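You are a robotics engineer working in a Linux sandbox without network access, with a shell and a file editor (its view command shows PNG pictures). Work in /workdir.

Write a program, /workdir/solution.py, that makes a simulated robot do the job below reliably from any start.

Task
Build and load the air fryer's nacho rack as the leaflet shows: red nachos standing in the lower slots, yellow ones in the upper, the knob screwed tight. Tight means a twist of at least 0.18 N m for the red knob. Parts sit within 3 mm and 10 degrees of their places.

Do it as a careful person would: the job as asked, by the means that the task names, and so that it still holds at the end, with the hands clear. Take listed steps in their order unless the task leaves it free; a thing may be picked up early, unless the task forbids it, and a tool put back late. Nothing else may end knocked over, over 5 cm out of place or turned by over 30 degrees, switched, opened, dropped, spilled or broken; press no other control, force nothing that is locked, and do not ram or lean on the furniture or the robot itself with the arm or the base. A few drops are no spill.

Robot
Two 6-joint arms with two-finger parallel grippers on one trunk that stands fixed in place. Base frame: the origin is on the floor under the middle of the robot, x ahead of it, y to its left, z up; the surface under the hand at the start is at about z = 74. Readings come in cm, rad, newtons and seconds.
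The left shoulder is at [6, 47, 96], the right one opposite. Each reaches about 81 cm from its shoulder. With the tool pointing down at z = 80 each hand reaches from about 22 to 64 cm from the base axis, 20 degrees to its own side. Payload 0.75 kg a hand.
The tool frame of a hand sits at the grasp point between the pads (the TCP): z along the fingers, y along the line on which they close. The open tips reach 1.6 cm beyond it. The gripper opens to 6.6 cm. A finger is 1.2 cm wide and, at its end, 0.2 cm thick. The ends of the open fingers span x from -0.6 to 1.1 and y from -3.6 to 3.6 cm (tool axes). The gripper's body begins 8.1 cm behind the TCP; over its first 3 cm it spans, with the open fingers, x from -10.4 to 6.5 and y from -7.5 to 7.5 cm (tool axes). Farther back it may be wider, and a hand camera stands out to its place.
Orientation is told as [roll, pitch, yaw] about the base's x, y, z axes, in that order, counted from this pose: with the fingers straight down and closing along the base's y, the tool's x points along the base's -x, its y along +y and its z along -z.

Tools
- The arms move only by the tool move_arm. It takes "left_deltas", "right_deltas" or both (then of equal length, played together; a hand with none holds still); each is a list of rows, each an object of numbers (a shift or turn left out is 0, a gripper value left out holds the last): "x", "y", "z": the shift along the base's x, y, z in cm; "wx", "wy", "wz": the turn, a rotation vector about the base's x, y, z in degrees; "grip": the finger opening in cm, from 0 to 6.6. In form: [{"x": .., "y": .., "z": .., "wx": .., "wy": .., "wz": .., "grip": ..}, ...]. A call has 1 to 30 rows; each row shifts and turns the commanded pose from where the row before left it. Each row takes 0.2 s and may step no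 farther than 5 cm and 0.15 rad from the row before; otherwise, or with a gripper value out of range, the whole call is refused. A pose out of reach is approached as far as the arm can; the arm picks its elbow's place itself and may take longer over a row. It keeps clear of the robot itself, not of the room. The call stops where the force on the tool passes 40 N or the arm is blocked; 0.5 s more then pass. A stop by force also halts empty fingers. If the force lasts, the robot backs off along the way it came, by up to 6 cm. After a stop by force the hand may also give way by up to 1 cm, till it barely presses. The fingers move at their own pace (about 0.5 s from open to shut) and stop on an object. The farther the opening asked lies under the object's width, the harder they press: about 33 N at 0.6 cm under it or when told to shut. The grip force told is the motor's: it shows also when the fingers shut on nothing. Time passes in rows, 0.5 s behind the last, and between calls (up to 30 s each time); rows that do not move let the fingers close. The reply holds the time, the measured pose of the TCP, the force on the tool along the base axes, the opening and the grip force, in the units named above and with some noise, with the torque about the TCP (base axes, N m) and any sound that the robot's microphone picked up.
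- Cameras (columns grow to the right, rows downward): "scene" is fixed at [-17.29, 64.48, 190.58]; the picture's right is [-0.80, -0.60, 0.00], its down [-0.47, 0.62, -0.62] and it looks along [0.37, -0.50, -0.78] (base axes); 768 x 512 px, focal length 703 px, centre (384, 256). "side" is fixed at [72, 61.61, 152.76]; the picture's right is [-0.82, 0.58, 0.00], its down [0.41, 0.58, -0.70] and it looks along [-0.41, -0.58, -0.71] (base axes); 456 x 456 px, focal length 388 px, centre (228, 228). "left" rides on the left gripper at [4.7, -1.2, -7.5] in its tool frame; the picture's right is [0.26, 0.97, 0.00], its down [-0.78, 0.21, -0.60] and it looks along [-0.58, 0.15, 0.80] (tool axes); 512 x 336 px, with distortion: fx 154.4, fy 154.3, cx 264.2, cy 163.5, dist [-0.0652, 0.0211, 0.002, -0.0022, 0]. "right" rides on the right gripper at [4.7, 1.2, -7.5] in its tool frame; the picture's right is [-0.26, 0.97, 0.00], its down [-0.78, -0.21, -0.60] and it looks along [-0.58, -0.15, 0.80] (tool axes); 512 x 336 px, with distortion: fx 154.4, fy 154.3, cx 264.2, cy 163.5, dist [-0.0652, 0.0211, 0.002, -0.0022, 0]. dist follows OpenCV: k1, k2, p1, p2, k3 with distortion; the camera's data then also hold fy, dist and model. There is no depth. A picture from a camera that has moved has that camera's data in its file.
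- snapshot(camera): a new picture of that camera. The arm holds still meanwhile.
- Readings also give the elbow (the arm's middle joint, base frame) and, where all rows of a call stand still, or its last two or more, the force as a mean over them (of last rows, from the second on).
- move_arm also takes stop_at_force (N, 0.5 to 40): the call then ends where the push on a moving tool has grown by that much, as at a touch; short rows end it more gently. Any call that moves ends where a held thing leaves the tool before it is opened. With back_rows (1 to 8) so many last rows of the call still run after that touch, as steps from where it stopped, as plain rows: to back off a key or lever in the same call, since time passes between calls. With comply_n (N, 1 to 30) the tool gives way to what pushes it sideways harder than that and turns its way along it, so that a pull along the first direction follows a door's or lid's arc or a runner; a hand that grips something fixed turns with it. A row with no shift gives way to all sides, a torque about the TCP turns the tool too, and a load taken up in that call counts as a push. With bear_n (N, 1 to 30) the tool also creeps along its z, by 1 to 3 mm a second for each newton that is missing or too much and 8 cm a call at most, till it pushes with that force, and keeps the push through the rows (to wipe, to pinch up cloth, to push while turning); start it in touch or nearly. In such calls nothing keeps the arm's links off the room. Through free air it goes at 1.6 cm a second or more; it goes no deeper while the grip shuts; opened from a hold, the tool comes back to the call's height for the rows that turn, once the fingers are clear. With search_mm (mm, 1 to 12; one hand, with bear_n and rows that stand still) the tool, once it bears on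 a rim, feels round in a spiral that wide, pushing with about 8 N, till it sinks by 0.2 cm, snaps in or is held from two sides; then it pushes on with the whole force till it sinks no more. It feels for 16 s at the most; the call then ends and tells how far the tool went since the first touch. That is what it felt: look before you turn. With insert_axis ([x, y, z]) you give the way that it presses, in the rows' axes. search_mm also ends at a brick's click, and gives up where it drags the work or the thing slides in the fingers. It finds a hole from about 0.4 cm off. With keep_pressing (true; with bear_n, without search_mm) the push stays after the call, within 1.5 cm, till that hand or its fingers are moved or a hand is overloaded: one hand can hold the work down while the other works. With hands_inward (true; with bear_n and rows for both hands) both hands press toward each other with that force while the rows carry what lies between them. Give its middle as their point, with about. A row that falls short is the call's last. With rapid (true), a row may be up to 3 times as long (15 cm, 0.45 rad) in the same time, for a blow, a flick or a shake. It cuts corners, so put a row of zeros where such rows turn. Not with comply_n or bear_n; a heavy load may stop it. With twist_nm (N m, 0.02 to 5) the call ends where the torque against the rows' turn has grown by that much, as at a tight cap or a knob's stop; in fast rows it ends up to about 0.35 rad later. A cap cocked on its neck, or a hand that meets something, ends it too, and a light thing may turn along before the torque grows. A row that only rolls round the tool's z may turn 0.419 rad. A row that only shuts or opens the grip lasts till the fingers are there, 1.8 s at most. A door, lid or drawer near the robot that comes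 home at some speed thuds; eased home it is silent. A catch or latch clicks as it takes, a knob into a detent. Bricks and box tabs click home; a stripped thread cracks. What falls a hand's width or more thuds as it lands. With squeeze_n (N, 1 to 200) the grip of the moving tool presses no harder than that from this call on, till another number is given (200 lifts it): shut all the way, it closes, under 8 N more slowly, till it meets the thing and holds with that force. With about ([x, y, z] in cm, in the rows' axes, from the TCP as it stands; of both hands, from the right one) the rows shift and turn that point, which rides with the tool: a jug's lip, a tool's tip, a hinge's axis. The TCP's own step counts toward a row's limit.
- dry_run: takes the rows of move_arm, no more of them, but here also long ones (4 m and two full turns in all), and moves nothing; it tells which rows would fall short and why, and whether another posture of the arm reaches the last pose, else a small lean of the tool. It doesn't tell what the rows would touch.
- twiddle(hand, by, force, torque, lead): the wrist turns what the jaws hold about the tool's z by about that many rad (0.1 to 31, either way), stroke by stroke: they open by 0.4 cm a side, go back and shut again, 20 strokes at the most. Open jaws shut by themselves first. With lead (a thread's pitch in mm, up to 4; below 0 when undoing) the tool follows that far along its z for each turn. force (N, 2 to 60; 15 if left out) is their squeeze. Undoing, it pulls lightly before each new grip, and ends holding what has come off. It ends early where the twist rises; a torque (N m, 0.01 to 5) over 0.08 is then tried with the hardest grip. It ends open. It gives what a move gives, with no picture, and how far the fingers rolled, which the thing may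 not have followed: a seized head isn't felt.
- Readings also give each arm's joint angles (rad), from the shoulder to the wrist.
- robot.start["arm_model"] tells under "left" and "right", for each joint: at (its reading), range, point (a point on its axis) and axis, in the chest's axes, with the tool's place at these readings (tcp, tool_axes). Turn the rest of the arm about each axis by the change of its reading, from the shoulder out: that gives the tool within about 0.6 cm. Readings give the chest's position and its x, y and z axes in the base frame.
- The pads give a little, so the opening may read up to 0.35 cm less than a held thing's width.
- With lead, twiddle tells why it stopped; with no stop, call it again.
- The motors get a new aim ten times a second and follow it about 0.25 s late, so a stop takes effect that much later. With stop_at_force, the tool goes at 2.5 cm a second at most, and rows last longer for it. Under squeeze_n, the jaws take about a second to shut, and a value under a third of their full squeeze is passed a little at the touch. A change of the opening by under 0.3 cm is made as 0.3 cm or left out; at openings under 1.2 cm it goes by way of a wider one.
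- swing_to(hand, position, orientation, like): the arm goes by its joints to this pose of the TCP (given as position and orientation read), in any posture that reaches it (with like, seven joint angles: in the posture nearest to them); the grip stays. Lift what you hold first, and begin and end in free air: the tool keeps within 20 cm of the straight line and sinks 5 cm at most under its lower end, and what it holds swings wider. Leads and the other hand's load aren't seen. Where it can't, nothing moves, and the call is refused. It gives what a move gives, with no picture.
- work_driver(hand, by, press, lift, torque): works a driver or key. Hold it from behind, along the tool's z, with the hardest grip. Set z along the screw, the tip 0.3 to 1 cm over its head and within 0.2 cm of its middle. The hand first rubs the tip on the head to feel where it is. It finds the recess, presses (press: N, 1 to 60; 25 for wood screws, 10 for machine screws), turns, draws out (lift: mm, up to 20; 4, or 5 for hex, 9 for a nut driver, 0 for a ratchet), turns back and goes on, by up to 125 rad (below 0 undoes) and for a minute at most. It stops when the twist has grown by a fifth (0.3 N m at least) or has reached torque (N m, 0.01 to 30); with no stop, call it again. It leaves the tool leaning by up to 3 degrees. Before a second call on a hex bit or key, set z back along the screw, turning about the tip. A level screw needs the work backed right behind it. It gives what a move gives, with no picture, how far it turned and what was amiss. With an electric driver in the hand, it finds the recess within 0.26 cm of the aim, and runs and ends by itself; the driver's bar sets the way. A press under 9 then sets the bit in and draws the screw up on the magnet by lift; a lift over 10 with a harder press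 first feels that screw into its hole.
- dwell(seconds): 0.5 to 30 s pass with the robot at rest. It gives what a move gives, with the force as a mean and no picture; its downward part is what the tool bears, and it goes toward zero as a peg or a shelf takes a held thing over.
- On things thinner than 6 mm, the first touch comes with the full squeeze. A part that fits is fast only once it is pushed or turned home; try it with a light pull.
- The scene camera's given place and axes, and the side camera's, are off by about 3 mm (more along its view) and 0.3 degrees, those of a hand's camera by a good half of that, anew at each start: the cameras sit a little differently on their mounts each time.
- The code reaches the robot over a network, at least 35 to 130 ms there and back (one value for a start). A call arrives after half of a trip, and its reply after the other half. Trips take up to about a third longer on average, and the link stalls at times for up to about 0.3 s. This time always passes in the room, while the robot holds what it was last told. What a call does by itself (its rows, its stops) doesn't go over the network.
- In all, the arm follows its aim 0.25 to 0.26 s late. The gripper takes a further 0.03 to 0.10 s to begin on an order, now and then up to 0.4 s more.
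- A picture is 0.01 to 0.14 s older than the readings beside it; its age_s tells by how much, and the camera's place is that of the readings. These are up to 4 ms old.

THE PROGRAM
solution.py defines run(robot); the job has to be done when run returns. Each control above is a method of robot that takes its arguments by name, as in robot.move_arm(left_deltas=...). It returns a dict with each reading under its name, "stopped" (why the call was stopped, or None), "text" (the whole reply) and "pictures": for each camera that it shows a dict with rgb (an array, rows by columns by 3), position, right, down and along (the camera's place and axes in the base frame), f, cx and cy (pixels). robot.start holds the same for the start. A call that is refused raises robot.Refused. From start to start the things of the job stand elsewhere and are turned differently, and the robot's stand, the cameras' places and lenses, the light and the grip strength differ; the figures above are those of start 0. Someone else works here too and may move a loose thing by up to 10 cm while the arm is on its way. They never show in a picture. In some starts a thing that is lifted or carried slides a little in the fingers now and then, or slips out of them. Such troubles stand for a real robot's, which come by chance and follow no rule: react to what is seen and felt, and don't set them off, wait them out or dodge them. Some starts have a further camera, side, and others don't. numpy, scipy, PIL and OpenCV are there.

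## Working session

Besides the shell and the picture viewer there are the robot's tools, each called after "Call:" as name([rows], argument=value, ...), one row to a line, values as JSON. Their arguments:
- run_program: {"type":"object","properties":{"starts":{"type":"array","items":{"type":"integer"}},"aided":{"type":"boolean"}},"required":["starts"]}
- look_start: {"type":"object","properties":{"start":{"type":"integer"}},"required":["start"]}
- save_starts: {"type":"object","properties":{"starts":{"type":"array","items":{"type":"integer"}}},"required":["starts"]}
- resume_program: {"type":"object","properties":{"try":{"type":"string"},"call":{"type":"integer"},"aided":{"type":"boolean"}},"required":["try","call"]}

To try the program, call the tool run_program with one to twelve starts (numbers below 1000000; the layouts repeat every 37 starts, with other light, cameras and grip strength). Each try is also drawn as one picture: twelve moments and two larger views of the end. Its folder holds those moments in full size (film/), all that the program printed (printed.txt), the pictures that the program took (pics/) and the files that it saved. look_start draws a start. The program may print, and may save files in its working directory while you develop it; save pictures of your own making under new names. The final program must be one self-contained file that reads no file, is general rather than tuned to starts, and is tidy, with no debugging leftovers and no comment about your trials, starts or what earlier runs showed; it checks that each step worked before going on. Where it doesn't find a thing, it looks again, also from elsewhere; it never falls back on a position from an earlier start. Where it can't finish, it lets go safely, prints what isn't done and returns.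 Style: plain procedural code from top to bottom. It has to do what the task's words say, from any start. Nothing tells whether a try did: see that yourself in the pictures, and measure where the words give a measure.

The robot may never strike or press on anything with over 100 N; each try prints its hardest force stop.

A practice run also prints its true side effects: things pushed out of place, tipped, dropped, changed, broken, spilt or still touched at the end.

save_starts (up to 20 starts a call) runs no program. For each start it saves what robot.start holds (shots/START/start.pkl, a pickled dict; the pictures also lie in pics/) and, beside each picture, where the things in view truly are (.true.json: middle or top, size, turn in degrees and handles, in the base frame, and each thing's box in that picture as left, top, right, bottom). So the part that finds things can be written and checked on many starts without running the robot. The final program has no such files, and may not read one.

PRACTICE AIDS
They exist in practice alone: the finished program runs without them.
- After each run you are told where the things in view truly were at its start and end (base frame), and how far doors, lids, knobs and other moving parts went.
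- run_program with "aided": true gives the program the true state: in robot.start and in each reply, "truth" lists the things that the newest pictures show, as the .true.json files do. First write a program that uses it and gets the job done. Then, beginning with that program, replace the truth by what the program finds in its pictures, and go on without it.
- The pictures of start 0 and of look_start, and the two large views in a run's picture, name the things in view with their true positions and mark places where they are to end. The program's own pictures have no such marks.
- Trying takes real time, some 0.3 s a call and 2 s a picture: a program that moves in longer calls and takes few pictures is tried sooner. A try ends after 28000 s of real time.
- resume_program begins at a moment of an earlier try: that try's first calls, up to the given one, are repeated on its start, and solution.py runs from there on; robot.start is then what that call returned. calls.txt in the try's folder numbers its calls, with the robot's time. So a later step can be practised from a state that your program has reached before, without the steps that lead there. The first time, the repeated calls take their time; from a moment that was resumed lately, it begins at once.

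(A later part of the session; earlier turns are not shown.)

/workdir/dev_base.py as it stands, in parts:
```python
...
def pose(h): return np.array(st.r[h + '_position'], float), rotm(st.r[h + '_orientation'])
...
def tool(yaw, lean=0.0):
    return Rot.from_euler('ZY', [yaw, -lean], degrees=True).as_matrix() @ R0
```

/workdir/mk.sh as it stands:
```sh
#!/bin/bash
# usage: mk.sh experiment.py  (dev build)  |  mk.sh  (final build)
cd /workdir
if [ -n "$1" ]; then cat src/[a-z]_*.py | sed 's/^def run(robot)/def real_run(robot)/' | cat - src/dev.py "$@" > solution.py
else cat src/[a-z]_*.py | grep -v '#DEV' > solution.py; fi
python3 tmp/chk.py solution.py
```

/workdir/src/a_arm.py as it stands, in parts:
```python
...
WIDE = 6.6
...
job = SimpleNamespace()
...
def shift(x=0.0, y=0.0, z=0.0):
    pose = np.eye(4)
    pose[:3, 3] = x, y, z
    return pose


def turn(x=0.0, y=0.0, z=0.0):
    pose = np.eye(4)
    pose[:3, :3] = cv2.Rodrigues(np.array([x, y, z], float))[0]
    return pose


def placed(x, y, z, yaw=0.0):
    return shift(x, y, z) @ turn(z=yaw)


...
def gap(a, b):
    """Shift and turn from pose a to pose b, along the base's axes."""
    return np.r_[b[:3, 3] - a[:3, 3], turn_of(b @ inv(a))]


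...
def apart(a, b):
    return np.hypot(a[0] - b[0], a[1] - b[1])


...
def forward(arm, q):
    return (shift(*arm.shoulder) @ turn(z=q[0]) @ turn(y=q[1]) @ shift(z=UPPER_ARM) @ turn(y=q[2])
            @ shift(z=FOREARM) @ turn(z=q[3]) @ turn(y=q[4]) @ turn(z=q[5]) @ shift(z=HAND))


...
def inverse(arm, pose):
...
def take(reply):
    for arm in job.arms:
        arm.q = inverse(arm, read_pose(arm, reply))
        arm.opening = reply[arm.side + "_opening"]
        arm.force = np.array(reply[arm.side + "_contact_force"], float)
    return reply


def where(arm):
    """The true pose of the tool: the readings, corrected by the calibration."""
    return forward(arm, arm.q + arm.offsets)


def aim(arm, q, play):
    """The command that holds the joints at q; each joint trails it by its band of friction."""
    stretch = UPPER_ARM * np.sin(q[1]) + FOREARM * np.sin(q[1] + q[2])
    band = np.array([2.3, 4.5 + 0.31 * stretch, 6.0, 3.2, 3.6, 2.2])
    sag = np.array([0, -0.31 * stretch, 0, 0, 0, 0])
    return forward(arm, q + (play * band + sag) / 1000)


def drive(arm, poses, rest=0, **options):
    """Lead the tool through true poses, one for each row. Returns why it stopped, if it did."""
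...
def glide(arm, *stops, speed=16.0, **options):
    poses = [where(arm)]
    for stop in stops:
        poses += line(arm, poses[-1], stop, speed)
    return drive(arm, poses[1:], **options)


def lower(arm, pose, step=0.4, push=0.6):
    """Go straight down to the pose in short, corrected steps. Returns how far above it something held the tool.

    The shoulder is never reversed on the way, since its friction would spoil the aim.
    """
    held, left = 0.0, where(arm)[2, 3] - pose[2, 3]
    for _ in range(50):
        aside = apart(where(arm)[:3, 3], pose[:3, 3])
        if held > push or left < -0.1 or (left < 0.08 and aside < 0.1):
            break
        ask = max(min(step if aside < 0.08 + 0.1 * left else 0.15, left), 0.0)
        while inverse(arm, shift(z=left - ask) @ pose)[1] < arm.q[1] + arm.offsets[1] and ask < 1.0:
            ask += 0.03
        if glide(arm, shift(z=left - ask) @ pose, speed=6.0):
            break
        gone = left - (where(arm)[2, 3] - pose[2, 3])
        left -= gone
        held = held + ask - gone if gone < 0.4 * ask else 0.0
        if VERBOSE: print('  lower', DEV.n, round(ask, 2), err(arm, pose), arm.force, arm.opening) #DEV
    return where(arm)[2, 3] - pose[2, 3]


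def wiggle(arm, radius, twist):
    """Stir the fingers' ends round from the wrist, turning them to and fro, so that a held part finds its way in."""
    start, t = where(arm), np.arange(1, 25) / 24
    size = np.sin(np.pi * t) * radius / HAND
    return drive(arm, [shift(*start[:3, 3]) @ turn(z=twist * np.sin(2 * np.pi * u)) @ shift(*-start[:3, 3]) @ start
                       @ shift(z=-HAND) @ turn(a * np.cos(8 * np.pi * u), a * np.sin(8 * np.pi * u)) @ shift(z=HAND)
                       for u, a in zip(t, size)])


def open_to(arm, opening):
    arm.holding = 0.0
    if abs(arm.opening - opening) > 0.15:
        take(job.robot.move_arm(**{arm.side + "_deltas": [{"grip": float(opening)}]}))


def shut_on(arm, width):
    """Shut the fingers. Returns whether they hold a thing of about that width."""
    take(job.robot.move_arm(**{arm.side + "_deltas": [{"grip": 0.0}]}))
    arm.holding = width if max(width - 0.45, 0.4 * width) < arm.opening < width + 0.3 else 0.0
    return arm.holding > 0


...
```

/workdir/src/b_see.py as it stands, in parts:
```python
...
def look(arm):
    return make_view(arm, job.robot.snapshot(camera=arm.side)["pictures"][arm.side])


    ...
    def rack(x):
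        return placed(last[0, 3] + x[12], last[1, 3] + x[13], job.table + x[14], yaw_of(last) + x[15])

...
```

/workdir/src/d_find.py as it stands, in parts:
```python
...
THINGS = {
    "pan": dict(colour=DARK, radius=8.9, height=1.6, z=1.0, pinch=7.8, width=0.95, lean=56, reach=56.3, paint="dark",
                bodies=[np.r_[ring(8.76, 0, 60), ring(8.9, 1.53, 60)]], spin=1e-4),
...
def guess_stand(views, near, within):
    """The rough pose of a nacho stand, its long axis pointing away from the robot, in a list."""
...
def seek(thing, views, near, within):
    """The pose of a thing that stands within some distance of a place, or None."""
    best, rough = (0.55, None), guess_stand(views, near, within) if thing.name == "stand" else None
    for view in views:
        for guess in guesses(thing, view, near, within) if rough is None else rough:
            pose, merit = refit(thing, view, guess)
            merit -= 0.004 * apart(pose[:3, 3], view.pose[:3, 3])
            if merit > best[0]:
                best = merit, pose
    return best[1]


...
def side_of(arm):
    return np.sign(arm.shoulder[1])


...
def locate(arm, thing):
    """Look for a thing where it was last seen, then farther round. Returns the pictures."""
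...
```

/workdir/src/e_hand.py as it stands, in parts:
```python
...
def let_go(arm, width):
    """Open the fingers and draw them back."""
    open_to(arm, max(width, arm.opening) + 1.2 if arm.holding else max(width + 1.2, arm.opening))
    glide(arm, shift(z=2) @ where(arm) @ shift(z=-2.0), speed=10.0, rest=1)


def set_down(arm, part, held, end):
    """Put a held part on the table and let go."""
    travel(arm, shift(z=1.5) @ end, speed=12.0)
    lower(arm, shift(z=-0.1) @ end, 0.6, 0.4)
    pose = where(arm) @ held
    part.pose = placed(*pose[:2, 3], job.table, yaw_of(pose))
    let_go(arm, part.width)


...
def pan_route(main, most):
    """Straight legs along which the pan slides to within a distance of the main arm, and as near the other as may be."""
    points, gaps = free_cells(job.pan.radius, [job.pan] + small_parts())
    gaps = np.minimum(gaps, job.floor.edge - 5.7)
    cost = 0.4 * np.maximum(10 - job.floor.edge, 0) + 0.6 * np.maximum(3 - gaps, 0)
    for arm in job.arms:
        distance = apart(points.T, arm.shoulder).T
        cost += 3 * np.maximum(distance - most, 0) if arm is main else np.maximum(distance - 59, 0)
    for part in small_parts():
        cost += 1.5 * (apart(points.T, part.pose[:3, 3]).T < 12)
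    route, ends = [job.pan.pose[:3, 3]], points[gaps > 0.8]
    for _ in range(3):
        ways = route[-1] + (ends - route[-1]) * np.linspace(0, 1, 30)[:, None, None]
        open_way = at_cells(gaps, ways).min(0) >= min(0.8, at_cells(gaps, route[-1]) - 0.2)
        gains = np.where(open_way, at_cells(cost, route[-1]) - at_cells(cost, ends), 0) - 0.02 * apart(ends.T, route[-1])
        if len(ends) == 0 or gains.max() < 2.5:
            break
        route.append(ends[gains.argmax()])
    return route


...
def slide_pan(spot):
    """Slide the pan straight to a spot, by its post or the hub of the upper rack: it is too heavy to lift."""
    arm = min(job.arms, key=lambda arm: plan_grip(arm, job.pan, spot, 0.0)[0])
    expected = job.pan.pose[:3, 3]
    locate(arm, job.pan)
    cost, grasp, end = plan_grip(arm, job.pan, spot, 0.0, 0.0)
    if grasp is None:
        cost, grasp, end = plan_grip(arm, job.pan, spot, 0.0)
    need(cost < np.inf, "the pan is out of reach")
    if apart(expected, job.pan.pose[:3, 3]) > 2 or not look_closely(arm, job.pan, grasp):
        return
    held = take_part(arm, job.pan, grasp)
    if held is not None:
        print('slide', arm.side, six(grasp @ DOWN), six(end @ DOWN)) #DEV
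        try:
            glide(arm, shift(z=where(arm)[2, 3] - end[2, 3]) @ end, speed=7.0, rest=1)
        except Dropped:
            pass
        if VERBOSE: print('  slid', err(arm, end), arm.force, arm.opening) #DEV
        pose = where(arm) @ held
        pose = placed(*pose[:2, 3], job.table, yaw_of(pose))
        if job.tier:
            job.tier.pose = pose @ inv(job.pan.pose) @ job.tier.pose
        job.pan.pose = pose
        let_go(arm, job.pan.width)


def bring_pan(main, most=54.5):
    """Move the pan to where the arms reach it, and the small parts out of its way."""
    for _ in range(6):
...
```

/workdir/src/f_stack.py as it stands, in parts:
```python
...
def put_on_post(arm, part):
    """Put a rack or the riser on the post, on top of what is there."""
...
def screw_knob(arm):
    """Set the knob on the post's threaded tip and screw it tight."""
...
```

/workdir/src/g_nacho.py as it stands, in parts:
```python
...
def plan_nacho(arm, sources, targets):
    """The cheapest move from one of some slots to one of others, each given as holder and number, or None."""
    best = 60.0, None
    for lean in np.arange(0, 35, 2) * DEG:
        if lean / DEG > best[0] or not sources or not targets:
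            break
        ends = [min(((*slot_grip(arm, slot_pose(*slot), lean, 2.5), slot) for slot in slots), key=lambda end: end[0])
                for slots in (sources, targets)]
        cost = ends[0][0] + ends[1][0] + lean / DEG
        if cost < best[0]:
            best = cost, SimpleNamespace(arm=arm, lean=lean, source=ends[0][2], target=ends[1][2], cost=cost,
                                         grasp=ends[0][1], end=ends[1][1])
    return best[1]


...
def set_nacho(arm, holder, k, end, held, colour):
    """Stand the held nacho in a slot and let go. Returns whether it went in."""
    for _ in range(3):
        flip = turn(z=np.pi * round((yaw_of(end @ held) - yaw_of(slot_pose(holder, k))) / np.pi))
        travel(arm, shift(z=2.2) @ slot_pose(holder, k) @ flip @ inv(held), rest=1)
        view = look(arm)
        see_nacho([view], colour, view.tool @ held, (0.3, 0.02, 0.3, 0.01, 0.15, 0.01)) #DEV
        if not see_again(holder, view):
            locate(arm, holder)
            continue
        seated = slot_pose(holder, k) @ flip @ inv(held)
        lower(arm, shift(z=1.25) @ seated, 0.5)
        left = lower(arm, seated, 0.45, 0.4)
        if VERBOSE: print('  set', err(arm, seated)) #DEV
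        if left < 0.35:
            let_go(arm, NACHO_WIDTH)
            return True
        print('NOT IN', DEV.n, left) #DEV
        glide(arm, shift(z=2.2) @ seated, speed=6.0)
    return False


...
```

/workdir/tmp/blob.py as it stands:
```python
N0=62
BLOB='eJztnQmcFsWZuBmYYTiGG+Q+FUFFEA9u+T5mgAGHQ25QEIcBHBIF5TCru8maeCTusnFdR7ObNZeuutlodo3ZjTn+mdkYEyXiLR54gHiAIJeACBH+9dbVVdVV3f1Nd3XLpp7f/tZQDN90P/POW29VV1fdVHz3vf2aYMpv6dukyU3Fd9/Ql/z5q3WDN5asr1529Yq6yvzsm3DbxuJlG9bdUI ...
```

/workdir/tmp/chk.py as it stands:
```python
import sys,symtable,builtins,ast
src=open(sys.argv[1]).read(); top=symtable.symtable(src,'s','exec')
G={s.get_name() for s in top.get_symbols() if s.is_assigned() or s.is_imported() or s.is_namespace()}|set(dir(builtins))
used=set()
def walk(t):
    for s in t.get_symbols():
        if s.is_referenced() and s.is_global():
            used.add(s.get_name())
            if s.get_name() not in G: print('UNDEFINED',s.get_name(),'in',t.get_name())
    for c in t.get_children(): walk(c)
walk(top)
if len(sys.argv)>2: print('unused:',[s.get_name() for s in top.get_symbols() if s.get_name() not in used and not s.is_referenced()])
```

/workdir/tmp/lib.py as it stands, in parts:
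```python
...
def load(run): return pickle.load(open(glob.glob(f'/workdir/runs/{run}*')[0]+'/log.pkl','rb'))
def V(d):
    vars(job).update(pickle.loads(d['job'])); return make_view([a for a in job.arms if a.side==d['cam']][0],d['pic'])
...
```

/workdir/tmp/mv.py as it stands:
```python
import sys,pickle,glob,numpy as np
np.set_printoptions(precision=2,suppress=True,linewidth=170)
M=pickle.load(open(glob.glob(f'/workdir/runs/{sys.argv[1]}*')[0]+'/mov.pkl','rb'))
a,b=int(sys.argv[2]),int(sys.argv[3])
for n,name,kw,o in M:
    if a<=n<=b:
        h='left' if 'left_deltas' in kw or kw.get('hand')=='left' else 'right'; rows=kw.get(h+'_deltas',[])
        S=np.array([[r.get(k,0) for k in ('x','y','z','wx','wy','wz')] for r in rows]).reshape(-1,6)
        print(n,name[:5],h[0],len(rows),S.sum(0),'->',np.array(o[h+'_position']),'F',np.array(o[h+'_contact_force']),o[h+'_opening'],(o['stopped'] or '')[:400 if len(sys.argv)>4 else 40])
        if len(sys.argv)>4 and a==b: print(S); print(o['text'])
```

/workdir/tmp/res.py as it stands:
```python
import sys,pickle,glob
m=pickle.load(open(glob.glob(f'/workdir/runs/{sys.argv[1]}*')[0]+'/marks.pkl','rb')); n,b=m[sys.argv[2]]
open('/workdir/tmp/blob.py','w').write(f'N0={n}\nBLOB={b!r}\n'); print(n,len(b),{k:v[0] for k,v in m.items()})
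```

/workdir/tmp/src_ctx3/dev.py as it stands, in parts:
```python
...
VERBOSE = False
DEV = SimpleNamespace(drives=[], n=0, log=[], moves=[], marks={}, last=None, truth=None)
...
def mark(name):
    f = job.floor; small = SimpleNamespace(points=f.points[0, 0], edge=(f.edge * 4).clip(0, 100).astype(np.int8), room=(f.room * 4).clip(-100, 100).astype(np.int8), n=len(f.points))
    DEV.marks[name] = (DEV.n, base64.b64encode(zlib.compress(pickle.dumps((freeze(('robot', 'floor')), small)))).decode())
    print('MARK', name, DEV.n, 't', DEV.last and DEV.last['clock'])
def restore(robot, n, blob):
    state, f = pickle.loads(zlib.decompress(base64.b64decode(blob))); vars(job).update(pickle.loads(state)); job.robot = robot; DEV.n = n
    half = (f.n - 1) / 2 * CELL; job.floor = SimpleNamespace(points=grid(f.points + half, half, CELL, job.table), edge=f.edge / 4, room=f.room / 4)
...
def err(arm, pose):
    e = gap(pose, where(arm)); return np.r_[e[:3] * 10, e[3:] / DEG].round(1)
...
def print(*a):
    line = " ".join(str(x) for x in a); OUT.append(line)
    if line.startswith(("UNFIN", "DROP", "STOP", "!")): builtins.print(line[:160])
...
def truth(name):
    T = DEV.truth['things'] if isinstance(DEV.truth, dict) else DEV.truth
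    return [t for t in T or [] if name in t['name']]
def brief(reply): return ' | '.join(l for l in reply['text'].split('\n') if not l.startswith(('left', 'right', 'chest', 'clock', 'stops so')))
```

View /workdir/tmp/a.png

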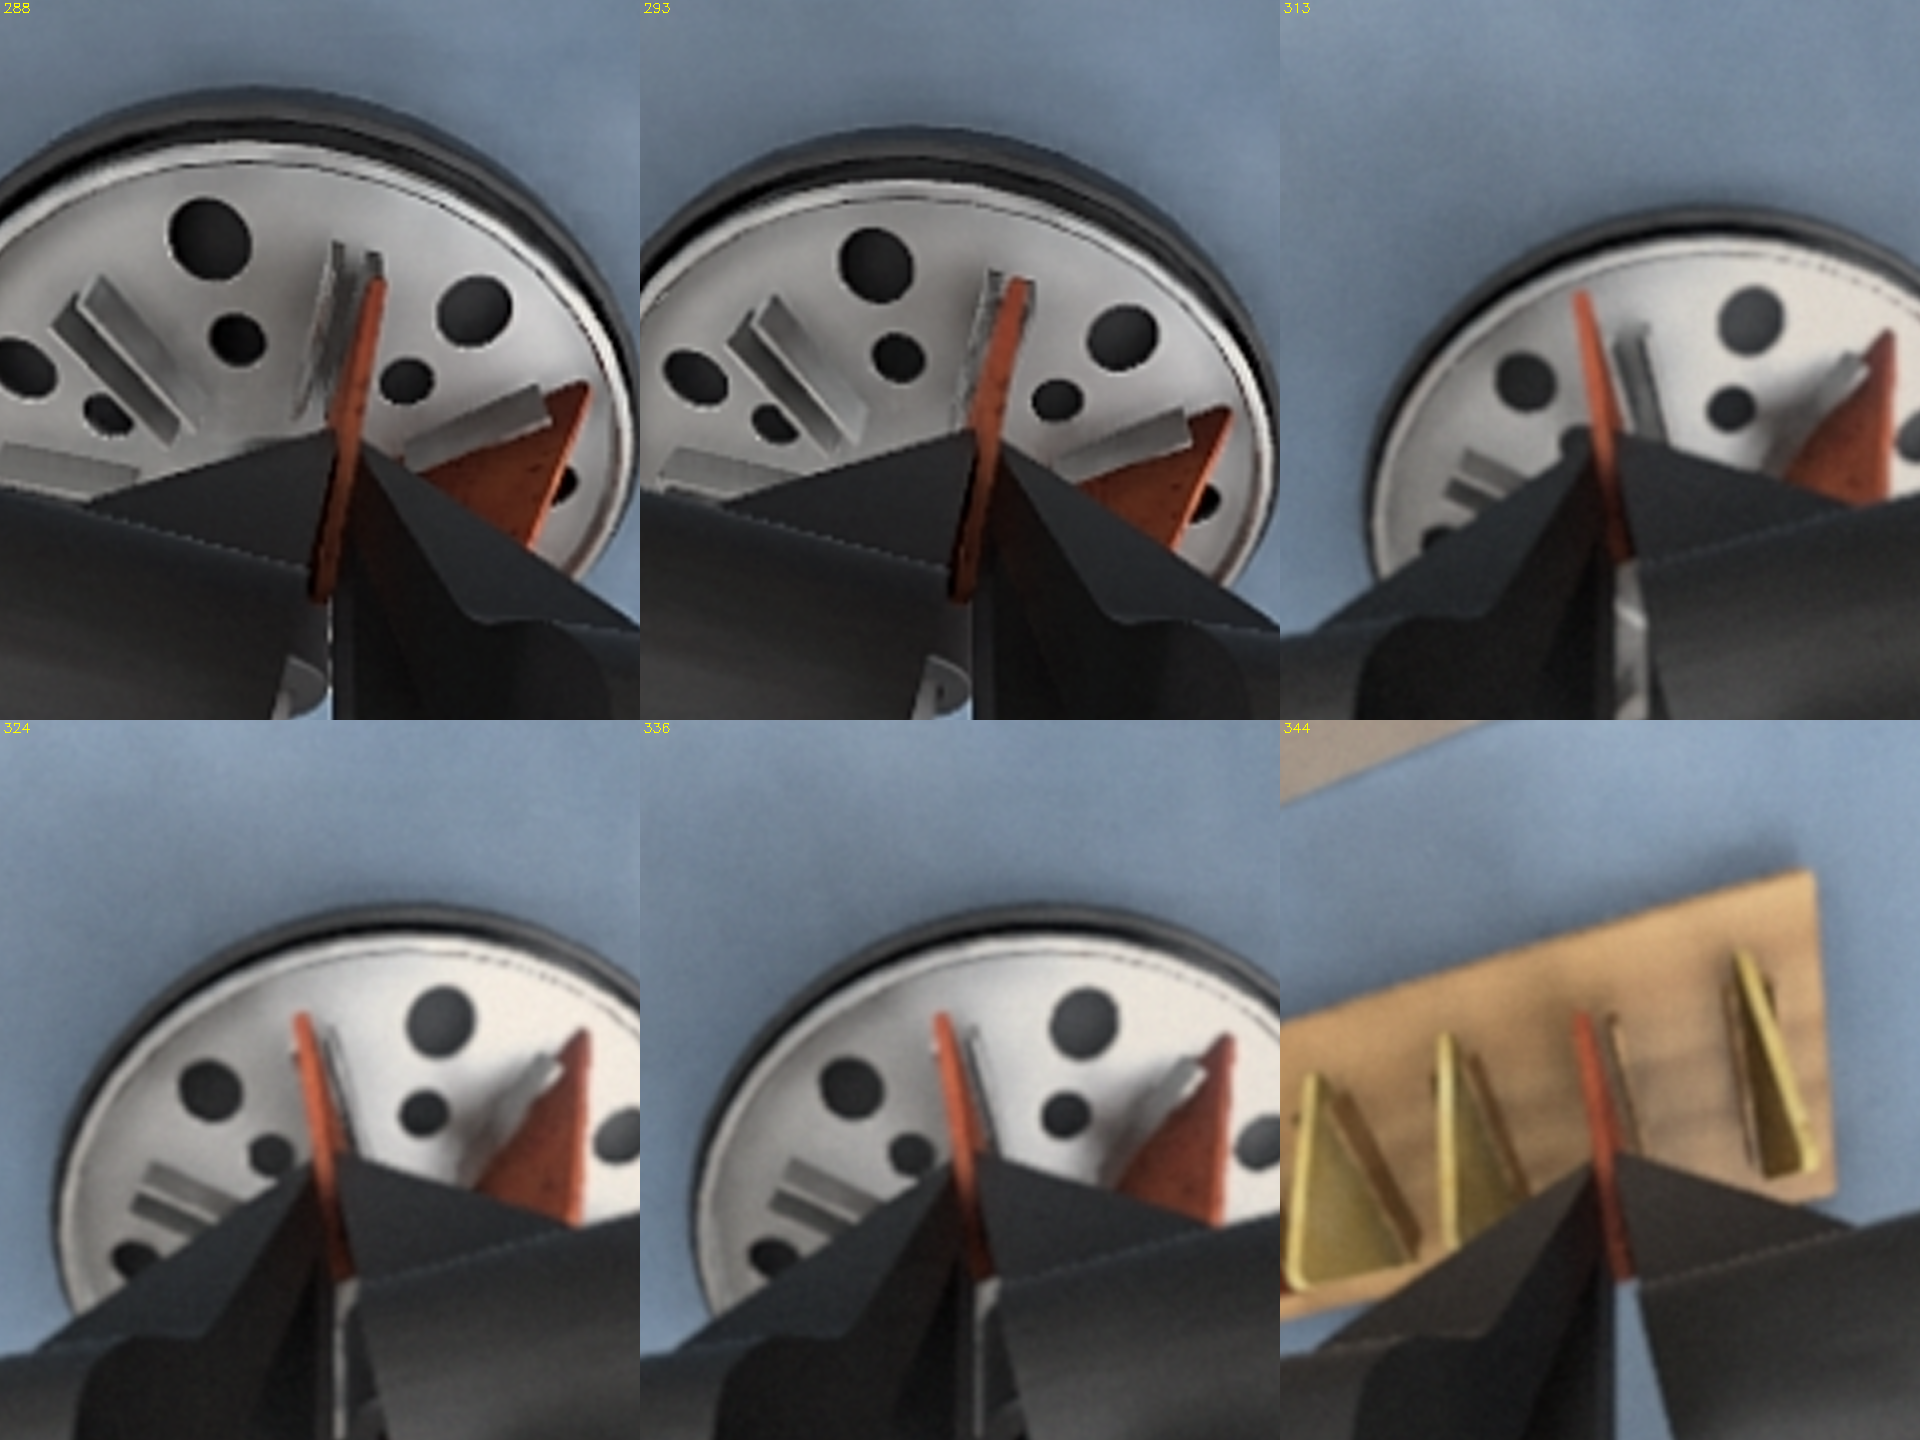

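```bash
cd /workdir
python3 - <<'E'
p='src/a_arm.py'; s=open(p).read()
old=s[s.index("def lower("):s.index("def wiggle")]
new='''def without_reversing(arm, pose):
    """The pose nearest to the given one that needs no raising of the shoulder, whose friction would spoil the aim."""
    goal, shoulder = inverse(arm, pose), arm.q[1] + arm.offsets[1]
    if goal[1] >= shoulder:
        return pose
    others = least_squares(lambda x: gap(pose, forward(arm, np.insert(x, 1, shoulder))) * (1, 1, 1, 6, 6, 6),
                           np.delete(goal, 1)).x
    return forward(arm, np.insert(others, 1, shoulder))


def lower(arm, pose, step=0.4, push=0.6):
    """Go straight down to the pose in short, corrected steps. Returns how far above it something held the tool."""
    held, left, spare = 0.0, where(arm)[2, 3] - pose[2, 3], 2
    for _ in range(50):
        aside = apart(where(arm)[:3, 3], pose[:3, 3])
        spare -= left < 0.08
        if held > push or (left < 0.08 and (aside < 0.1 or spare < 0)):
            break
        ask = min(step if aside < 0.08 + 0.1 * left else 0.2, left)
        if drive(arm, [without_reversing(arm, shift(z=left - max(ask, 0)) @ pose)]):
            break
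        gone = left - (where(arm)[2, 3] - pose[2, 3])
        left -= gone
        held = held + ask - gone if gone < 0.4 * ask else 0.0
        if VERBOSE: print('  lower', DEV.n, round(ask, 2), err(arm, pose), arm.force, arm.opening) #DEV
    return where(arm)[2, 3] - pose[2, 3]


'''
s=s.replace(old,new); open(p,'w').write(s)
p='src/e_hand.py'; s=open(p).read()
s=s.replace("open_to(arm, max(width, arm.opening) + 1.2 if arm.holding else max(width + 1.2, arm.opening))","open_to(arm, min(max(width, arm.opening) + 1.2, WIDE))")
s=s.replace("np.maximum(distance - 59, 0)","np.maximum(distance - 57, 0)")
s=s.replace("""        let_go(arm, job.pan.width)


def bring_pan""","""        let_go(arm, job.pan.width)
        locate(arm, job.pan)


def bring_pan""")
s=s.replace("lower(arm, shift(z=-0.1) @ end, 0.6, 0.4)","lower(arm, shift(z=-0.05) @ end, 0.6)")
open(p,'w').write(s)
p='src/d_find.py'; s=open(p).read()
s=s.replace("pinch=7.8,","pinch=8.0,"); open(p,'w').write(s)
p='src/g_nacho.py'; s=open(p).read()
s=s.replace("shift(z=2.2)","shift(z=2.8)").replace("lower(arm, shift(z=1.25) @ seated, 0.5)","lower(arm, shift(z=1.55) @ seated, 0.5)").replace("lower(arm, seated, 0.45, 0.4)","lower(arm, seated, 0.55)").replace("if left < 0.35:","if left < 0.6:").replace("lean, 2.5), slot)","lean, 2.8), slot)")
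open(p,'w').write(s)
E
cat > tmp/q1.py <<'E'
exec(open('/workdir/tmp/lib.py').read())
L=load('025'); VERBOSE=True
for i in ((9,10,11),(21,22,23)):
    views=[V(L[k]) for k in i]; V(L[23]); arm=[a for a in job.arms if a.side==L[i[0]]['cam']][0]
    print(seek(arm.stand, views, arm.rack.pose[:3, 3] + (5, 18 * side_of(arm), 0), 22) is not None)
V(L[24]); print([(t.name,t.pose is not None) for t in job.loose+[a.stand for a in job.arms]])
views=[V(L[k]) for k in (9,10,11,21,22,23)]; V(L[24])
for t in job.riser,job.knob: print(seek(t,views,np.array([45,0,74]),45) is not None)
E
python3 tmp/q1.py
```

```text
  refit stand [38.78 37.06 73.99 -0.    0.    3.94] 0.62 37
  refit stand [38.54 37.02 73.99 -0.02 -0.    4.01] 0.49 65
  refit stand [38.66 36.72 74.   -0.    0.    3.35] 0.44 29
False
  refit stand [ 48.96 -40.77  73.99   0.     0.01  -1.17] 0.82 49
  refit stand [ 48.78 -40.73  73.99   0.01  -0.    -1.44] 0.48 48
  refit stand [ 48.78 -40.51  74.     0.    -0.    -1.27] 0.56 70
False
[('pan', True), ('riser', True), ('knob', True), ('rack', True), ('rack', True), ('stand', False), ('stand', False)]
  refit riser [ 29.89 -20.63  74.     0.    -0.     0.  ] 0.63 32
  refit riser [ 29.65 -19.13  74.    -0.     0.     0.  ] 0.22 13
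  refit riser [ 30.08 -21.69  74.    -0.     0.    -0.  ] 0.98 43
  refit riser [48.94  5.71 74.   -0.    0.    0.  ] 0.09 2
  refit riser [48.56  6.78 74.   -0.    0.    0.  ] 0.23 5
  refit riser [49.36  5.66 74.    0.   -0.    0.  ] 0.09 2
  refit riser [40.66  2.24 74.    0.   -0.    0.  ] 0.13 4
  refit riser [40.63  3.44 74.    0.   -0.    0.  ] 0.1 3
  refit riser [40.49  1.83 74.   -0.   -0.   -0.  ] 0.17 5
  refit riser [43.69  4.78 74.    0.    0.    0.  ] 0.12 3
  refit riser [43.57  6.01 74.    0.    0.    0.  ] 0.16 4
  refit riser [43.65  4.73 74.    0.    0.    0.  ] 0.12 3
  refit riser [51.99  4.82 74.   -0.    0.    0.  ] 0.19 3
  refit riser [51.81  5.62 74.   -0.    0.   -0.  ] 0.19 3
  refit riser [52.49  3.41 74.   -0.    0.   -0.  ] 0.22 4
  refit riser [ 30.13 -21.94  74.    -0.    -0.    -0.  ] 0.95 19
  refit riser [ 30.11 -21.94  74.    -0.    -0.    -0.  ] 0.9 18
  refit riser [ 31.54 -21.74  74.     0.     0.     0.  ] 0.2 4
  refit riser [41.22 -6.6  74.   -0.    0.   -0.  ] 0.43 3
  refit riser [39.8  -7.95 74.   -0.   -0.   -0.  ] 0.27 3
  refit riser [41.   -6.34 74.   -0.    0.    0.  ] 0.57 4
  refit riser [ 21.59 -12.4   74.     0.    -0.    -0.  ] 0.29 6
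  refit riser [ 21.74 -12.58  74.    -0.     0.    -0.  ] 0.3 7
  refit riser [ 20.87 -11.66  74.     0.    -0.    -0.  ] 0.24 4
  refit riser [ 49.06 -10.15  74.    -0.    -0.     0.  ] 0.13 3
  refit riser [ 48.63 -11.1   74.     0.     0.    -0.  ] 0.13 3
  refit riser [ 49.77 -10.04  74.    -0.    -0.     0.  ] 0.17 4
  refit riser [52.18 -8.8  74.    0.    0.   -0.  ] 0.27 6
  refit riser [51.61 -9.43 74.    0.    0.    0.  ] 0.18 4
  refit riser [52.83 -8.13 74.   -0.    0.   -0.  ] 0.18 4
  refit riser [55.07 -6.4  74.   -0.   -0.    0.  ] 0.32 6
  refit riser [55.01 -6.61 74.   -0.   -0.   -0.  ] 0.37 7
  refit riser [55.15 -6.02 74.   -0.   -0.   -0.  ] 0.32 6
  refit riser [55.34 -3.25 74.   -0.   -0.   -0.  ] 0.06 1
  refit riser [55.69 -3.7  74.   -0.   -0.    0.  ] 0.16 3
  refit riser [55.31 -2.62 74.    0.    0.   -0.  ] 0.27 4
True
  refit knob [ 33.64 -11.9   74.    -0.    -0.    10.12] 0.92 23
  refit knob [ 33.64 -11.89  74.    -0.    -0.    20.47] 0.96 24
  refit knob [26.6  37.25 74.    0.    0.    2.86] 0.27 4
  refit knob [26.79 36.99 74.    0.   -0.   26.24] 0.33 5
  refit knob [ 33.87 -12.27  74.    -0.    -0.     4.47] 0.8 16
  refit knob [ 33.85 -12.27  74.     0.    -0.    20.85] 0.95 19
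True
```

```bash
cd /workdir && python3 - <<'E'
p='src/d_find.py'; s=open(p).read()
s=s.replace('''    best, rough = (0.55, None), guess_stand(views, near, within) if thing.name == "stand" else None
''','''    rough = guess_stand(views, near, within) if thing.name == "stand" else None
    best = 0.25 if rough else 0.55, None
''')
open(p,'w').write(s)
E
python3 tmp/res.py 025 red; cat > tmp/e6.py <<'E'
def experiment(robot):
    global VERBOSE
    restore(robot, N0, BLOB); take(robot.start)
    main = job.main; other = [a for a in job.arms if a is not main][0]
    job.pan.pinch = 8.0
    VERBOSE = True
    put_on_post(other, other.rack); mark('rack2')
    seated = screw_knob(main); mark('knobset')
    for k in range(4):
        r = take(robot.twiddle(hand=main.side, by=12, force=15, torque=0.25, lead=1.5))
        print('!', brief(r)[:150]); print(brief(r), err(main, seated), main.force, main.opening)
        if r['stopped']: break
    glide(main, shift(z=5) @ where(main)); look(main)
    locate(main, job.pan)
E
./mk.sh tmp/blob.py tmp/e6.py
```

```text
445 26312 {'survey': 77, 'pan': 105, 'rack': 175, 'riser': 204, 'stands': 219, 'red': 445}
```

Call:
resume_program(try="025_start0", call=445)

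```text
start 0: the program ran to its end; ended at 767 s after 90 calls; force stops 4, the hardest at 60 N; side effects: nr knob is still touched; picture: runs/026_start0/film.png
truly, at the start (base frame, cm): black drip pan middle [47.0, -3.0, 79.1], turned -90.0 degrees; round slotted rack middle [45.4, 17.8, 75.0], turned -90.0 degrees; round slotted rack middle [46.2, -24.8, 75.0], turned 82.0 degrees; black riser middle [29.5, -22.1, 75.8], turned -97.0 degrees; red chilli nacho middle [28.4, 35.7, 77.5], turned -88.0 degrees; red chilli nacho middle [34.6, 35.9, 77.5], turned -88.0 degrees; red chilli nacho middle [37.7, 36.0, 77.5], turned -88.0 degrees; red chilli nacho middle [47.0, 36.4, 77.5], turned -88.0 degrees; red chilli nacho middle [40.3, -40.7, 77.5], turned -92.0 degrees; red chilli nacho middle [49.6, -40.9, 77.5], turned -92.0 degrees; red chilli nacho middle [52.7, -41.0, 77.5], turned -92.0 degrees; red chilli nacho middle [58.9, -41.2, 77.5], turned -92.0 degrees; yellow corn nacho middle [31.5, 35.8, 77.5], turned -88.0 degrees; yellow corn nacho middle [40.8, 36.2, 77.5], turned -88.0 degrees; yellow corn nacho middle [43.9, 36.3, 77.5], turned -88.0 degrees; yellow corn nacho middle [50.1, 36.5, 77.5], turned -88.0 degrees
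truly, at the end (base frame, cm): black drip pan middle [36.1, -9.0, 79.1], turned 22.0 degrees; round slotted rack middle [36.1, -9.1, 81.8], turned 23.0 degrees; round slotted rack middle [36.1, -9.0, 76.1], turned -155.0 degrees; black riser middle [36.1, -9.1, 79.0], turned 57.0 degrees; red chilli nacho middle [38.0, -13.8, 77.7], turned 115.0 degrees; red chilli nacho middle [34.5, -14.2, 77.7], turned 70.0 degrees; red chilli nacho middle [31.3, -11.0, 77.7], turned 25.0 degrees; red chilli nacho middle [40.8, -10.7, 77.7], turned 160.0 degrees; red chilli nacho middle [40.8, -7.1, 77.7], turned 25.0 degrees; red chilli nacho middle [38.1, -4.2, 77.7], turned 70.0 degrees; red chilli nacho middle [34.1, -4.2, 77.7], turned -65.0 degrees; red chilli nacho middle [31.2, -7.0, 77.7], turned -20.0 degrees; yellow corn nacho middle [31.4, 35.8, 77.5], turned -88.0 degrees; yellow corn nacho middle [40.6, 36.2, 77.5], turned -88.0 degrees; yellow corn nacho middle [43.7, 36.3, 77.5], turned -88.0 degrees; yellow corn nacho middle [49.9, 36.5, 77.5], turned -88.0 degrees
! fingers rolled: 5.044 | strokes: 6 | stopped: the arm has no room for the strokes
STOPPED 528 stopped in row 4 (right hand): the force on the tool passed its limit at 60 N (the readings are from after the stop); the commanded pose is now the 
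STOPPED 530 stopped in row 2 (right hand): the force on the tool passed its limit at 48 N (the readings are from after the stop); the commanded pose is now the 
STOPPED 532 stopped in row 3 (right hand): the force on the tool passed its limit at 40 N (the readings are from after the stop); the commanded pose is now the 
STOPPED 534 stopped in row 4 (right hand): the force on the tool passed its limit at 40 N (the readings are from after the stop); the commanded pose is now the
```

```bash
cd /workdir && cat runs/026_start0/out.txt | cut -c1-220 | grep -v "  refit\|chroma" | tail -62; python3 tmp/mv.py 026 524 529 v | cut -c1-200;  python3 - <<'E'
import pickle
M=pickle.load(open('/workdir/runs/026_start0/mov.pkl','rb'))
for m in M:
    if m[1]=='twiddle': print(m[3]['text'])
E
```

```text
  lower 453 0.2 [ 0.7 -0.7  7.   0.2 -0.3 -0. ] [-10.3  17.1   1.9] 2.94
  lower 454 0.6 [-1.1 -1.   1.8 -0.3 -0.1 -0.1] [ 2.3 -3.6  4. ] 2.94
  lower 455 0.18 [ 0.7  1.2  0.1 -0.1  0.1  0.1] [-12.8  16.8   0.8] 2.94
  lower 456 0.01 [ 0.5 -0.1 -0.6  0.   0.2  0.2] [-12.3  16.5   1.1] 2.94
  took 1.07 [ 0.3 -0.3 -0.6  0.1  0.1  0.2]
feel -91 1.07
feel -38 0.78
  square [np.float64(0.8), np.float64(0.3)]
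put rack left 14.6 [ 44.55  18.55  76.62  -0.   -14.   -29.03] [ 38.71  -3.8   83.36  -0.   -14.   -68.23]
  lower 471 0.6 [-0.1  0.2  4.9  0.3  0.   0.2] [-10.1   6.3   4.5] 4.37
  lower 472 0.49 [ 0.6 -1.8  0.7 -0.3 -0.2 -0.4] [ 1.1 -2.6  6.3] 4.37
  lower 473 0.07 [ 0.5 -1.4  0.5 -0.4 -0.   0.2] [ 0.3 -1.4  5.5] 4.39
  lower 474 0.05 [ 0.6 -1.4  0.4 -0.4 -0.1  0.3] [ 10.3 -10.3   6.8] 4.39
  took 2.34 [-0.6  0.6  0.2  0.1  0.   0.2]
  in hand [-0.    0.06  0.03 -0.36 -0.52 -0.03]
  lower 478 0.2 [ 0.7 -0.4  3.5  0.4 -0.3 -0. ] [ 2.9 -2.9  3.1] 2.34
  lower 479 0.35 [-1.3  0.2 -3.5  0.2  0.4 -0.1] [ 4.4 -7.1  2.4] 2.34
  lower 480 -0.35 [ 1.2  1.4 -3.9  0.3 -0.1  0.2] [ 1.9 -2.8  1.9] 2.34
  lower 481 -0.39 [-0.5  0.2 -4.9  0.2  0.1 -0. ] [ 4.1 -4.9  2.8] 2.34
  lower 482 0.4 [-1.  -0.8  9.4 -0.1  0.2  0. ] [ 3.4 -4.4  2.7] 2.34
  lower 483 0.4 [ 0.  -0.2  5.7 -0.3 -0.1 -0.1] [-1.4  2.   2.3] 2.34
  lower 484 0.4 [ 1.3  0.5  3.2  0.1 -0.3 -0.2] [-6.6 11.   0.2] 2.34
  lower 485 0.2 [-0.3  0.2 -1.3 -0.1  0.1  0.1] [ 7.8 -7.9  2.9] 2.34
  lower 486 0.3 [-0.5  0.3  8.3 -0.1  0.2 -0. ] [-11.2  18.9  -1.7] 2.34
  lower 487 0.3 [-0.3  0.1  7.4  0.   0.1 -0.1] [-6.1  9.2  1. ] 2.34
  lower 488 0.3 [ 0.1  0.5  2.6  0.5 -0.2 -0.1] [-5.6 10.4  0.6] 2.34
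  lower 489 0.26 [ 0.2 -0.4 -0.4 -0.1  0.1  0.3] [ 2.7 -3.9  3. ] 2.34
  lower 490 0.74 [ 0.4 -0.5  2.8 -0.1  0.1 -0.2] [ 0.9 -0.1  6.1] 2.34
  lower 491 0.28 [ 0.5 -0.9  2.7 -0.1 -0.3  0.2] [ 7.8 -9.6 12.4] 2.34
  lower 492 0.27 [ 0.4 -0.8  2.5 -0.4 -0.2  0. ] [-0.5 -0.6  9.8] 2.34
  lower 493 0.25 [ 0.4 -0.8  2.6 -0.4 -0.2  0. ] [ 5.5 -7.8 10.1] 2.34
tier [ 38.93  -3.88  81.06  -0.33  -0.22 -38.34]
MARK rack2 497 t 669.2
knob right 0.6 [ 33.18 -27.84  77.2    0.     0.    43.39] [38.82 -3.68 86.07  0.    0.   43.39]
  lower 507 0.6 [-1.  -1.1  4.2 -0.3  0.2 -0.1] [-6.6 -3.9  3.7] 4.63
  lower 508 0.2 [ 0.8  0.1  3.   0.1 -0.2 -0.1] [-5.9 -4.2  4.6] 4.63
  lower 509 0.3 [0.2 1.3 0.3 0.4 0.  0.1] [-3.1 -1.4  5.3] 4.63
  lower 510 0.03 [-0.2 -0.8 -0.5 -0.2  0.1  0.1] [2.7 1.  2.2] 4.63
  took 2.63 [-0.5 -1.1 -0.6 -0.3  0.1  0.1]
  in hand [ 0.03 -0.03 -0.01 -0.14  0.24  1.15]
MARK knob 513 t 695.5
  lower 514 0.2 [ 1.5  0.2  3.5 -0.6  0.2  0. ] [1.3 1.6 3.1] 2.63
  lower 515 0.2 [ 0.2  0.4  1.1 -0.7  0.4  0. ] [2.5 3.3 4.7] 2.63
  lower 516 0.11 [-0.3  0.2  0.  -0.6  0.6 -0. ] [3.  4.3 3.5] 2.63
  lower 517 0.25 [-0.4 -0.3  9.1 -0.6  0.3  0. ] [4.6 6.5 3.6] 2.63
  lower 518 0.25 [-0.4 -0.3  6.1 -0.3  0.3 -0.2] [5.9 8.5 8.1] 2.63
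  lower 519 0.25 [-0.4 -0.3  6.1 -0.3  0.3 -0.2] [2.1 3.2 9.2] 2.63
  lower 520 0.25 [-0.3 -0.3  6.1  0.1 -0.   0.1] [ 4.8  8.4 14.3] 2.63
  lower 521 0.25 [-0.3 -0.2  6.1  0.1 -0.   0.1] [-7.3 -9.4  8.8] 2.63
knob rests 0.6098559581896552
MARK knobset 521 t 702.3
! fingers rolled: 5.044 | strokes: 6 | stopped: the arm has no room for the strokes
fingers rolled: 5.044 | strokes: 6 | stopped: the arm has no room for the strokes [   1.4    1.1   -2.7    0.    -0.4 -153.9] [-5.1 -6.5 -0.5] 2.6
POSTURE 527 [ 51.02  61.57  16.53   0.76 110.77   1.54]
STOPPED 528 stopped in row 4 (right hand): the force on the tool passed its limit at 60 N (the readings are from after the stop); the commanded pose is now the me 0.283794109208328
STOPPED 530 stopped in row 2 (right hand): the force on the tool passed its limit at 48 N (the readings are from after the stop); the commanded pose is now the me 0.37891242701478295
STOPPED 532 stopped in row 3 (right hand): the force on the tool passed its limit at 40 N (the readings are from after the stop); the commanded pose is now the me 0.5093274228548352
STOPPED 534 stopped in row 4 (right hand): the force on the tool passed its limit at 40 N (the readings are from after the stop); the commanded pose is now the me 0.5565701367251338
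525 move_ r 30 [  0.12   0.07   4.8   -2.26   4.84 147.39] -> [39.71 -4.79 96.63] F [ 4.7  4.7 -7.5] 2.6 
526 move_ r 7 [ 0.03  0.03  0.53 -0.04  0.91 16.14] -> [39.61 -5.05 97.22] F [-2.8 -3.5 -8.1] 2.6 
528 move_ r 7 [-2.62 -2.84 10.15  8.88 -9.71  7.66] -> [39.12 -5.32 90.05] F [-0.5  0.5 -9.6] 2.57 stopped in row 4 (right hand): the force on the tool passed its limit at 60 N (the readings are from 
clock: 751.6
left_position: [35.99, 40.84, 99.21]
left_orientation: [-0.061, -0.049, 0.025]
left_contact_force: [1.0, -0.4, -0.7]
left_wrist_torque: [0.0, 0.02, 0.03]
left_opening: 3.64
left_finger_force: 0.0
left_joint angles: [0.169, -0.185, 0.0, 2.007, 0.054, 1.262, 0.176]
left_elbow: [6.29, 46.89, 126.61]
right_position: [39.41, -4.9, 85.64]
right_orientation: [0.005, -0.039, -1.847]
right_contact_force: [-5.1, -6.5, -0.5]
right_wrist_torque: [0.19, -0.23, 0.08]
right_opening: 2.6
right_finger_force: 13.3
right_joint angles: [0.908, 0.782, 0.0, 1.042, -0.021, 1.351, 2.758]
right_elbow: [21.61, -27.0, 113.11]
chest position: [-0.01, -0.0, 95.99]
chest axes: [[1.0, 0.0, -0.0001], [0.0, 1.0, 0.0], [0.0001, 0.0, 1.0]]
fingers rolled: 5.044
strokes: 6
stopped: the arm has no room for the strokes
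```

View /workdir/runs/026_start0/film.png

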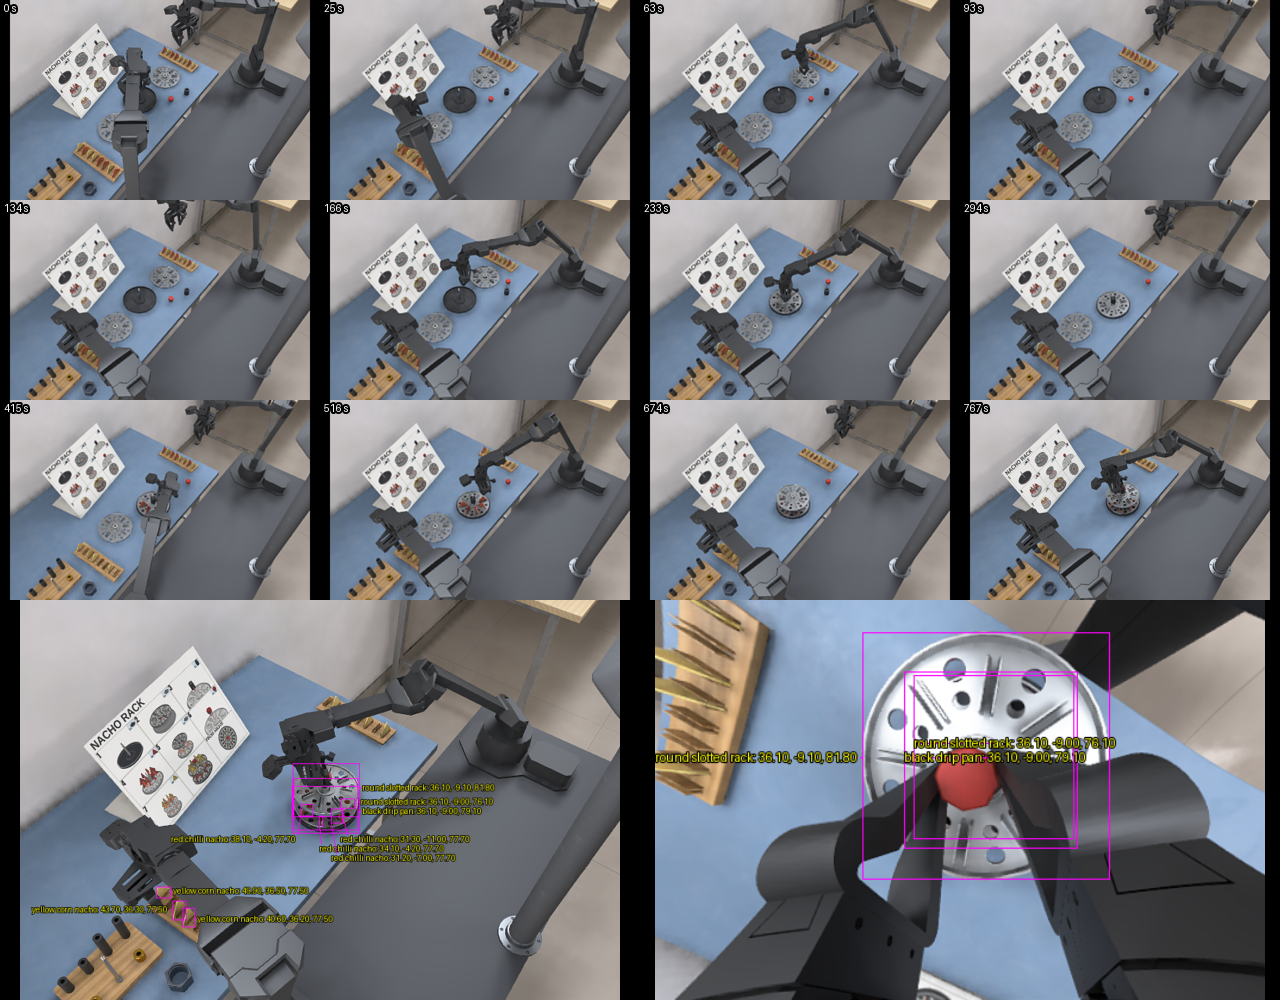

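```bash
cd /workdir
python3 tmp/res.py 026 knobset; cat > tmp/e7.py <<'E'
def roll(arm, angle, sink=0.0, **options):
    pose, n = where(arm), int(abs(angle) / 0.14) + 1
    return drive(arm, [shift(z=-sink * k / n) @ pose @ turn(z=angle * k / n) for k in range(1, n + 1)], **options)
def rep(arm, tag):
    print(tag, DEV.n, 'q5', round(arm.q[5], 3), 'pos', where(arm)[:3, 3], 'tq', DEV.last[arm.side + '_wrist_torque'], 'F', arm.force, arm.opening, DEV.last['stopped'])
def peek(arm):
    look(arm); print('   truth', [(t['name'][:9], t['centre'], t['yaw']) for t in truth('a') if 'nacho' not in t['name']])
def experiment(robot):
    restore(robot, N0, BLOB); take(robot.start)
    arm = job.main; base = where(arm)
    peek(arm)
    for stroke in range(9):
        stop = roll(arm, 2.6 - arm.q[5], twist_nm=0.12); rep(arm, 'fwd'); peek(arm)
        if stop: break
        if stroke == 0: glide(arm, shift(z=0.01) @ where(arm)); rep(arm, 'relieve')
        z = where(arm)[2, 3]
        open_to(arm, 3.6); rep(arm, 'open')
        roll(arm, -(int((arm.q[5] + 2.7) / (np.pi / 4))) * np.pi / 4); rep(arm, 'back')
        peek(arm)
        shut_on(arm, 2.65); rep(arm, 'shut')
    for k in range(25):
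        take(robot.move_arm(right_deltas=[{'wz': -1.0}, {}, {}])); rep(arm, 'step')
        if k % 6 == 5: peek(arm)
    open_to(arm, 4.0); rep(arm, 'open')
    glide(arm, shift(z=4) @ where(arm)); peek(arm)
E
./mk.sh tmp/blob.py tmp/e7.py
```

```text
521 26536 {'rack2': 497, 'knob': 513, 'knobset': 521}
```

Call:
resume_program(try="026_start0", call=521, aided=true)

```text
start 0: the program ran to its end; ended at 802 s after 59 calls; force stops 0; side effects: none; picture: runs/027_start0/film.png
truly, at the start (base frame, cm): black drip pan middle [47.0, -3.0, 79.1], turned -90.0 degrees; round slotted rack middle [45.4, 17.8, 75.0], turned -90.0 degrees; round slotted rack middle [46.2, -24.8, 75.0], turned 82.0 degrees; black riser middle [29.5, -22.1, 75.8], turned -97.0 degrees; red chilli nacho middle [28.4, 35.7, 77.5], turned -88.0 degrees; red chilli nacho middle [34.6, 35.9, 77.5], turned -88.0 degrees; red chilli nacho middle [37.7, 36.0, 77.5], turned -88.0 degrees; red chilli nacho middle [47.0, 36.4, 77.5], turned -88.0 degrees; red chilli nacho middle [40.3, -40.7, 77.5], turned -92.0 degrees; red chilli nacho middle [49.6, -40.9, 77.5], turned -92.0 degrees; red chilli nacho middle [52.7, -41.0, 77.5], turned -92.0 degrees; red chilli nacho middle [58.9, -41.2, 77.5], turned -92.0 degrees; yellow corn nacho middle [31.5, 35.8, 77.5], turned -88.0 degrees; yellow corn nacho middle [40.8, 36.2, 77.5], turned -88.0 degrees; yellow corn nacho middle [43.9, 36.3, 77.5], turned -88.0 degrees; yellow corn nacho middle [50.1, 36.5, 77.5], turned -88.0 degrees
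truly, at the end (base frame, cm): black drip pan middle [38.0, -4.7, 79.1], turned -149.0 degrees; round slotted rack middle [38.0, -4.7, 81.8], turned -149.0 degrees; round slotted rack middle [38.0, -4.7, 76.1], turned 34.0 degrees; black riser middle [38.0, -4.7, 79.0], turned -113.0 degrees; red chilli nacho middle [35.2, -0.4, 77.7], turned -56.0 degrees; red chilli nacho middle [39.0, 0.6, 77.7], turned -101.0 degrees; red chilli nacho middle [42.4, -1.7, 77.7], turned -146.0 degrees; red chilli nacho middle [33.1, -3.7, 77.7], turned -11.0 degrees; red chilli nacho middle [33.9, -7.5, 77.7], turned -146.0 degrees; red chilli nacho middle [41.1, -8.8, 77.7], turned 124.0 degrees; red chilli nacho middle [43.2, -5.6, 77.7], turned 169.0 degrees; yellow corn nacho middle [31.4, 35.8, 77.5], turned -88.0 degrees; yellow corn nacho middle [40.6, 36.2, 77.5], turned -88.0 degrees; yellow corn nacho middle [43.7, 36.3, 77.5], turned -88.0 degrees; yellow corn nacho middle [49.9, 36.5, 77.5], turned -88.0 degrees; yellow corn nacho middle [37.6, -40.5, 77.5], turned -91.0 degrees
STOPPED 547 stopped in row 4 (right hand): the torque grew by the amount asked; the commanded pose is now the measured one 0.5446418383403487
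```

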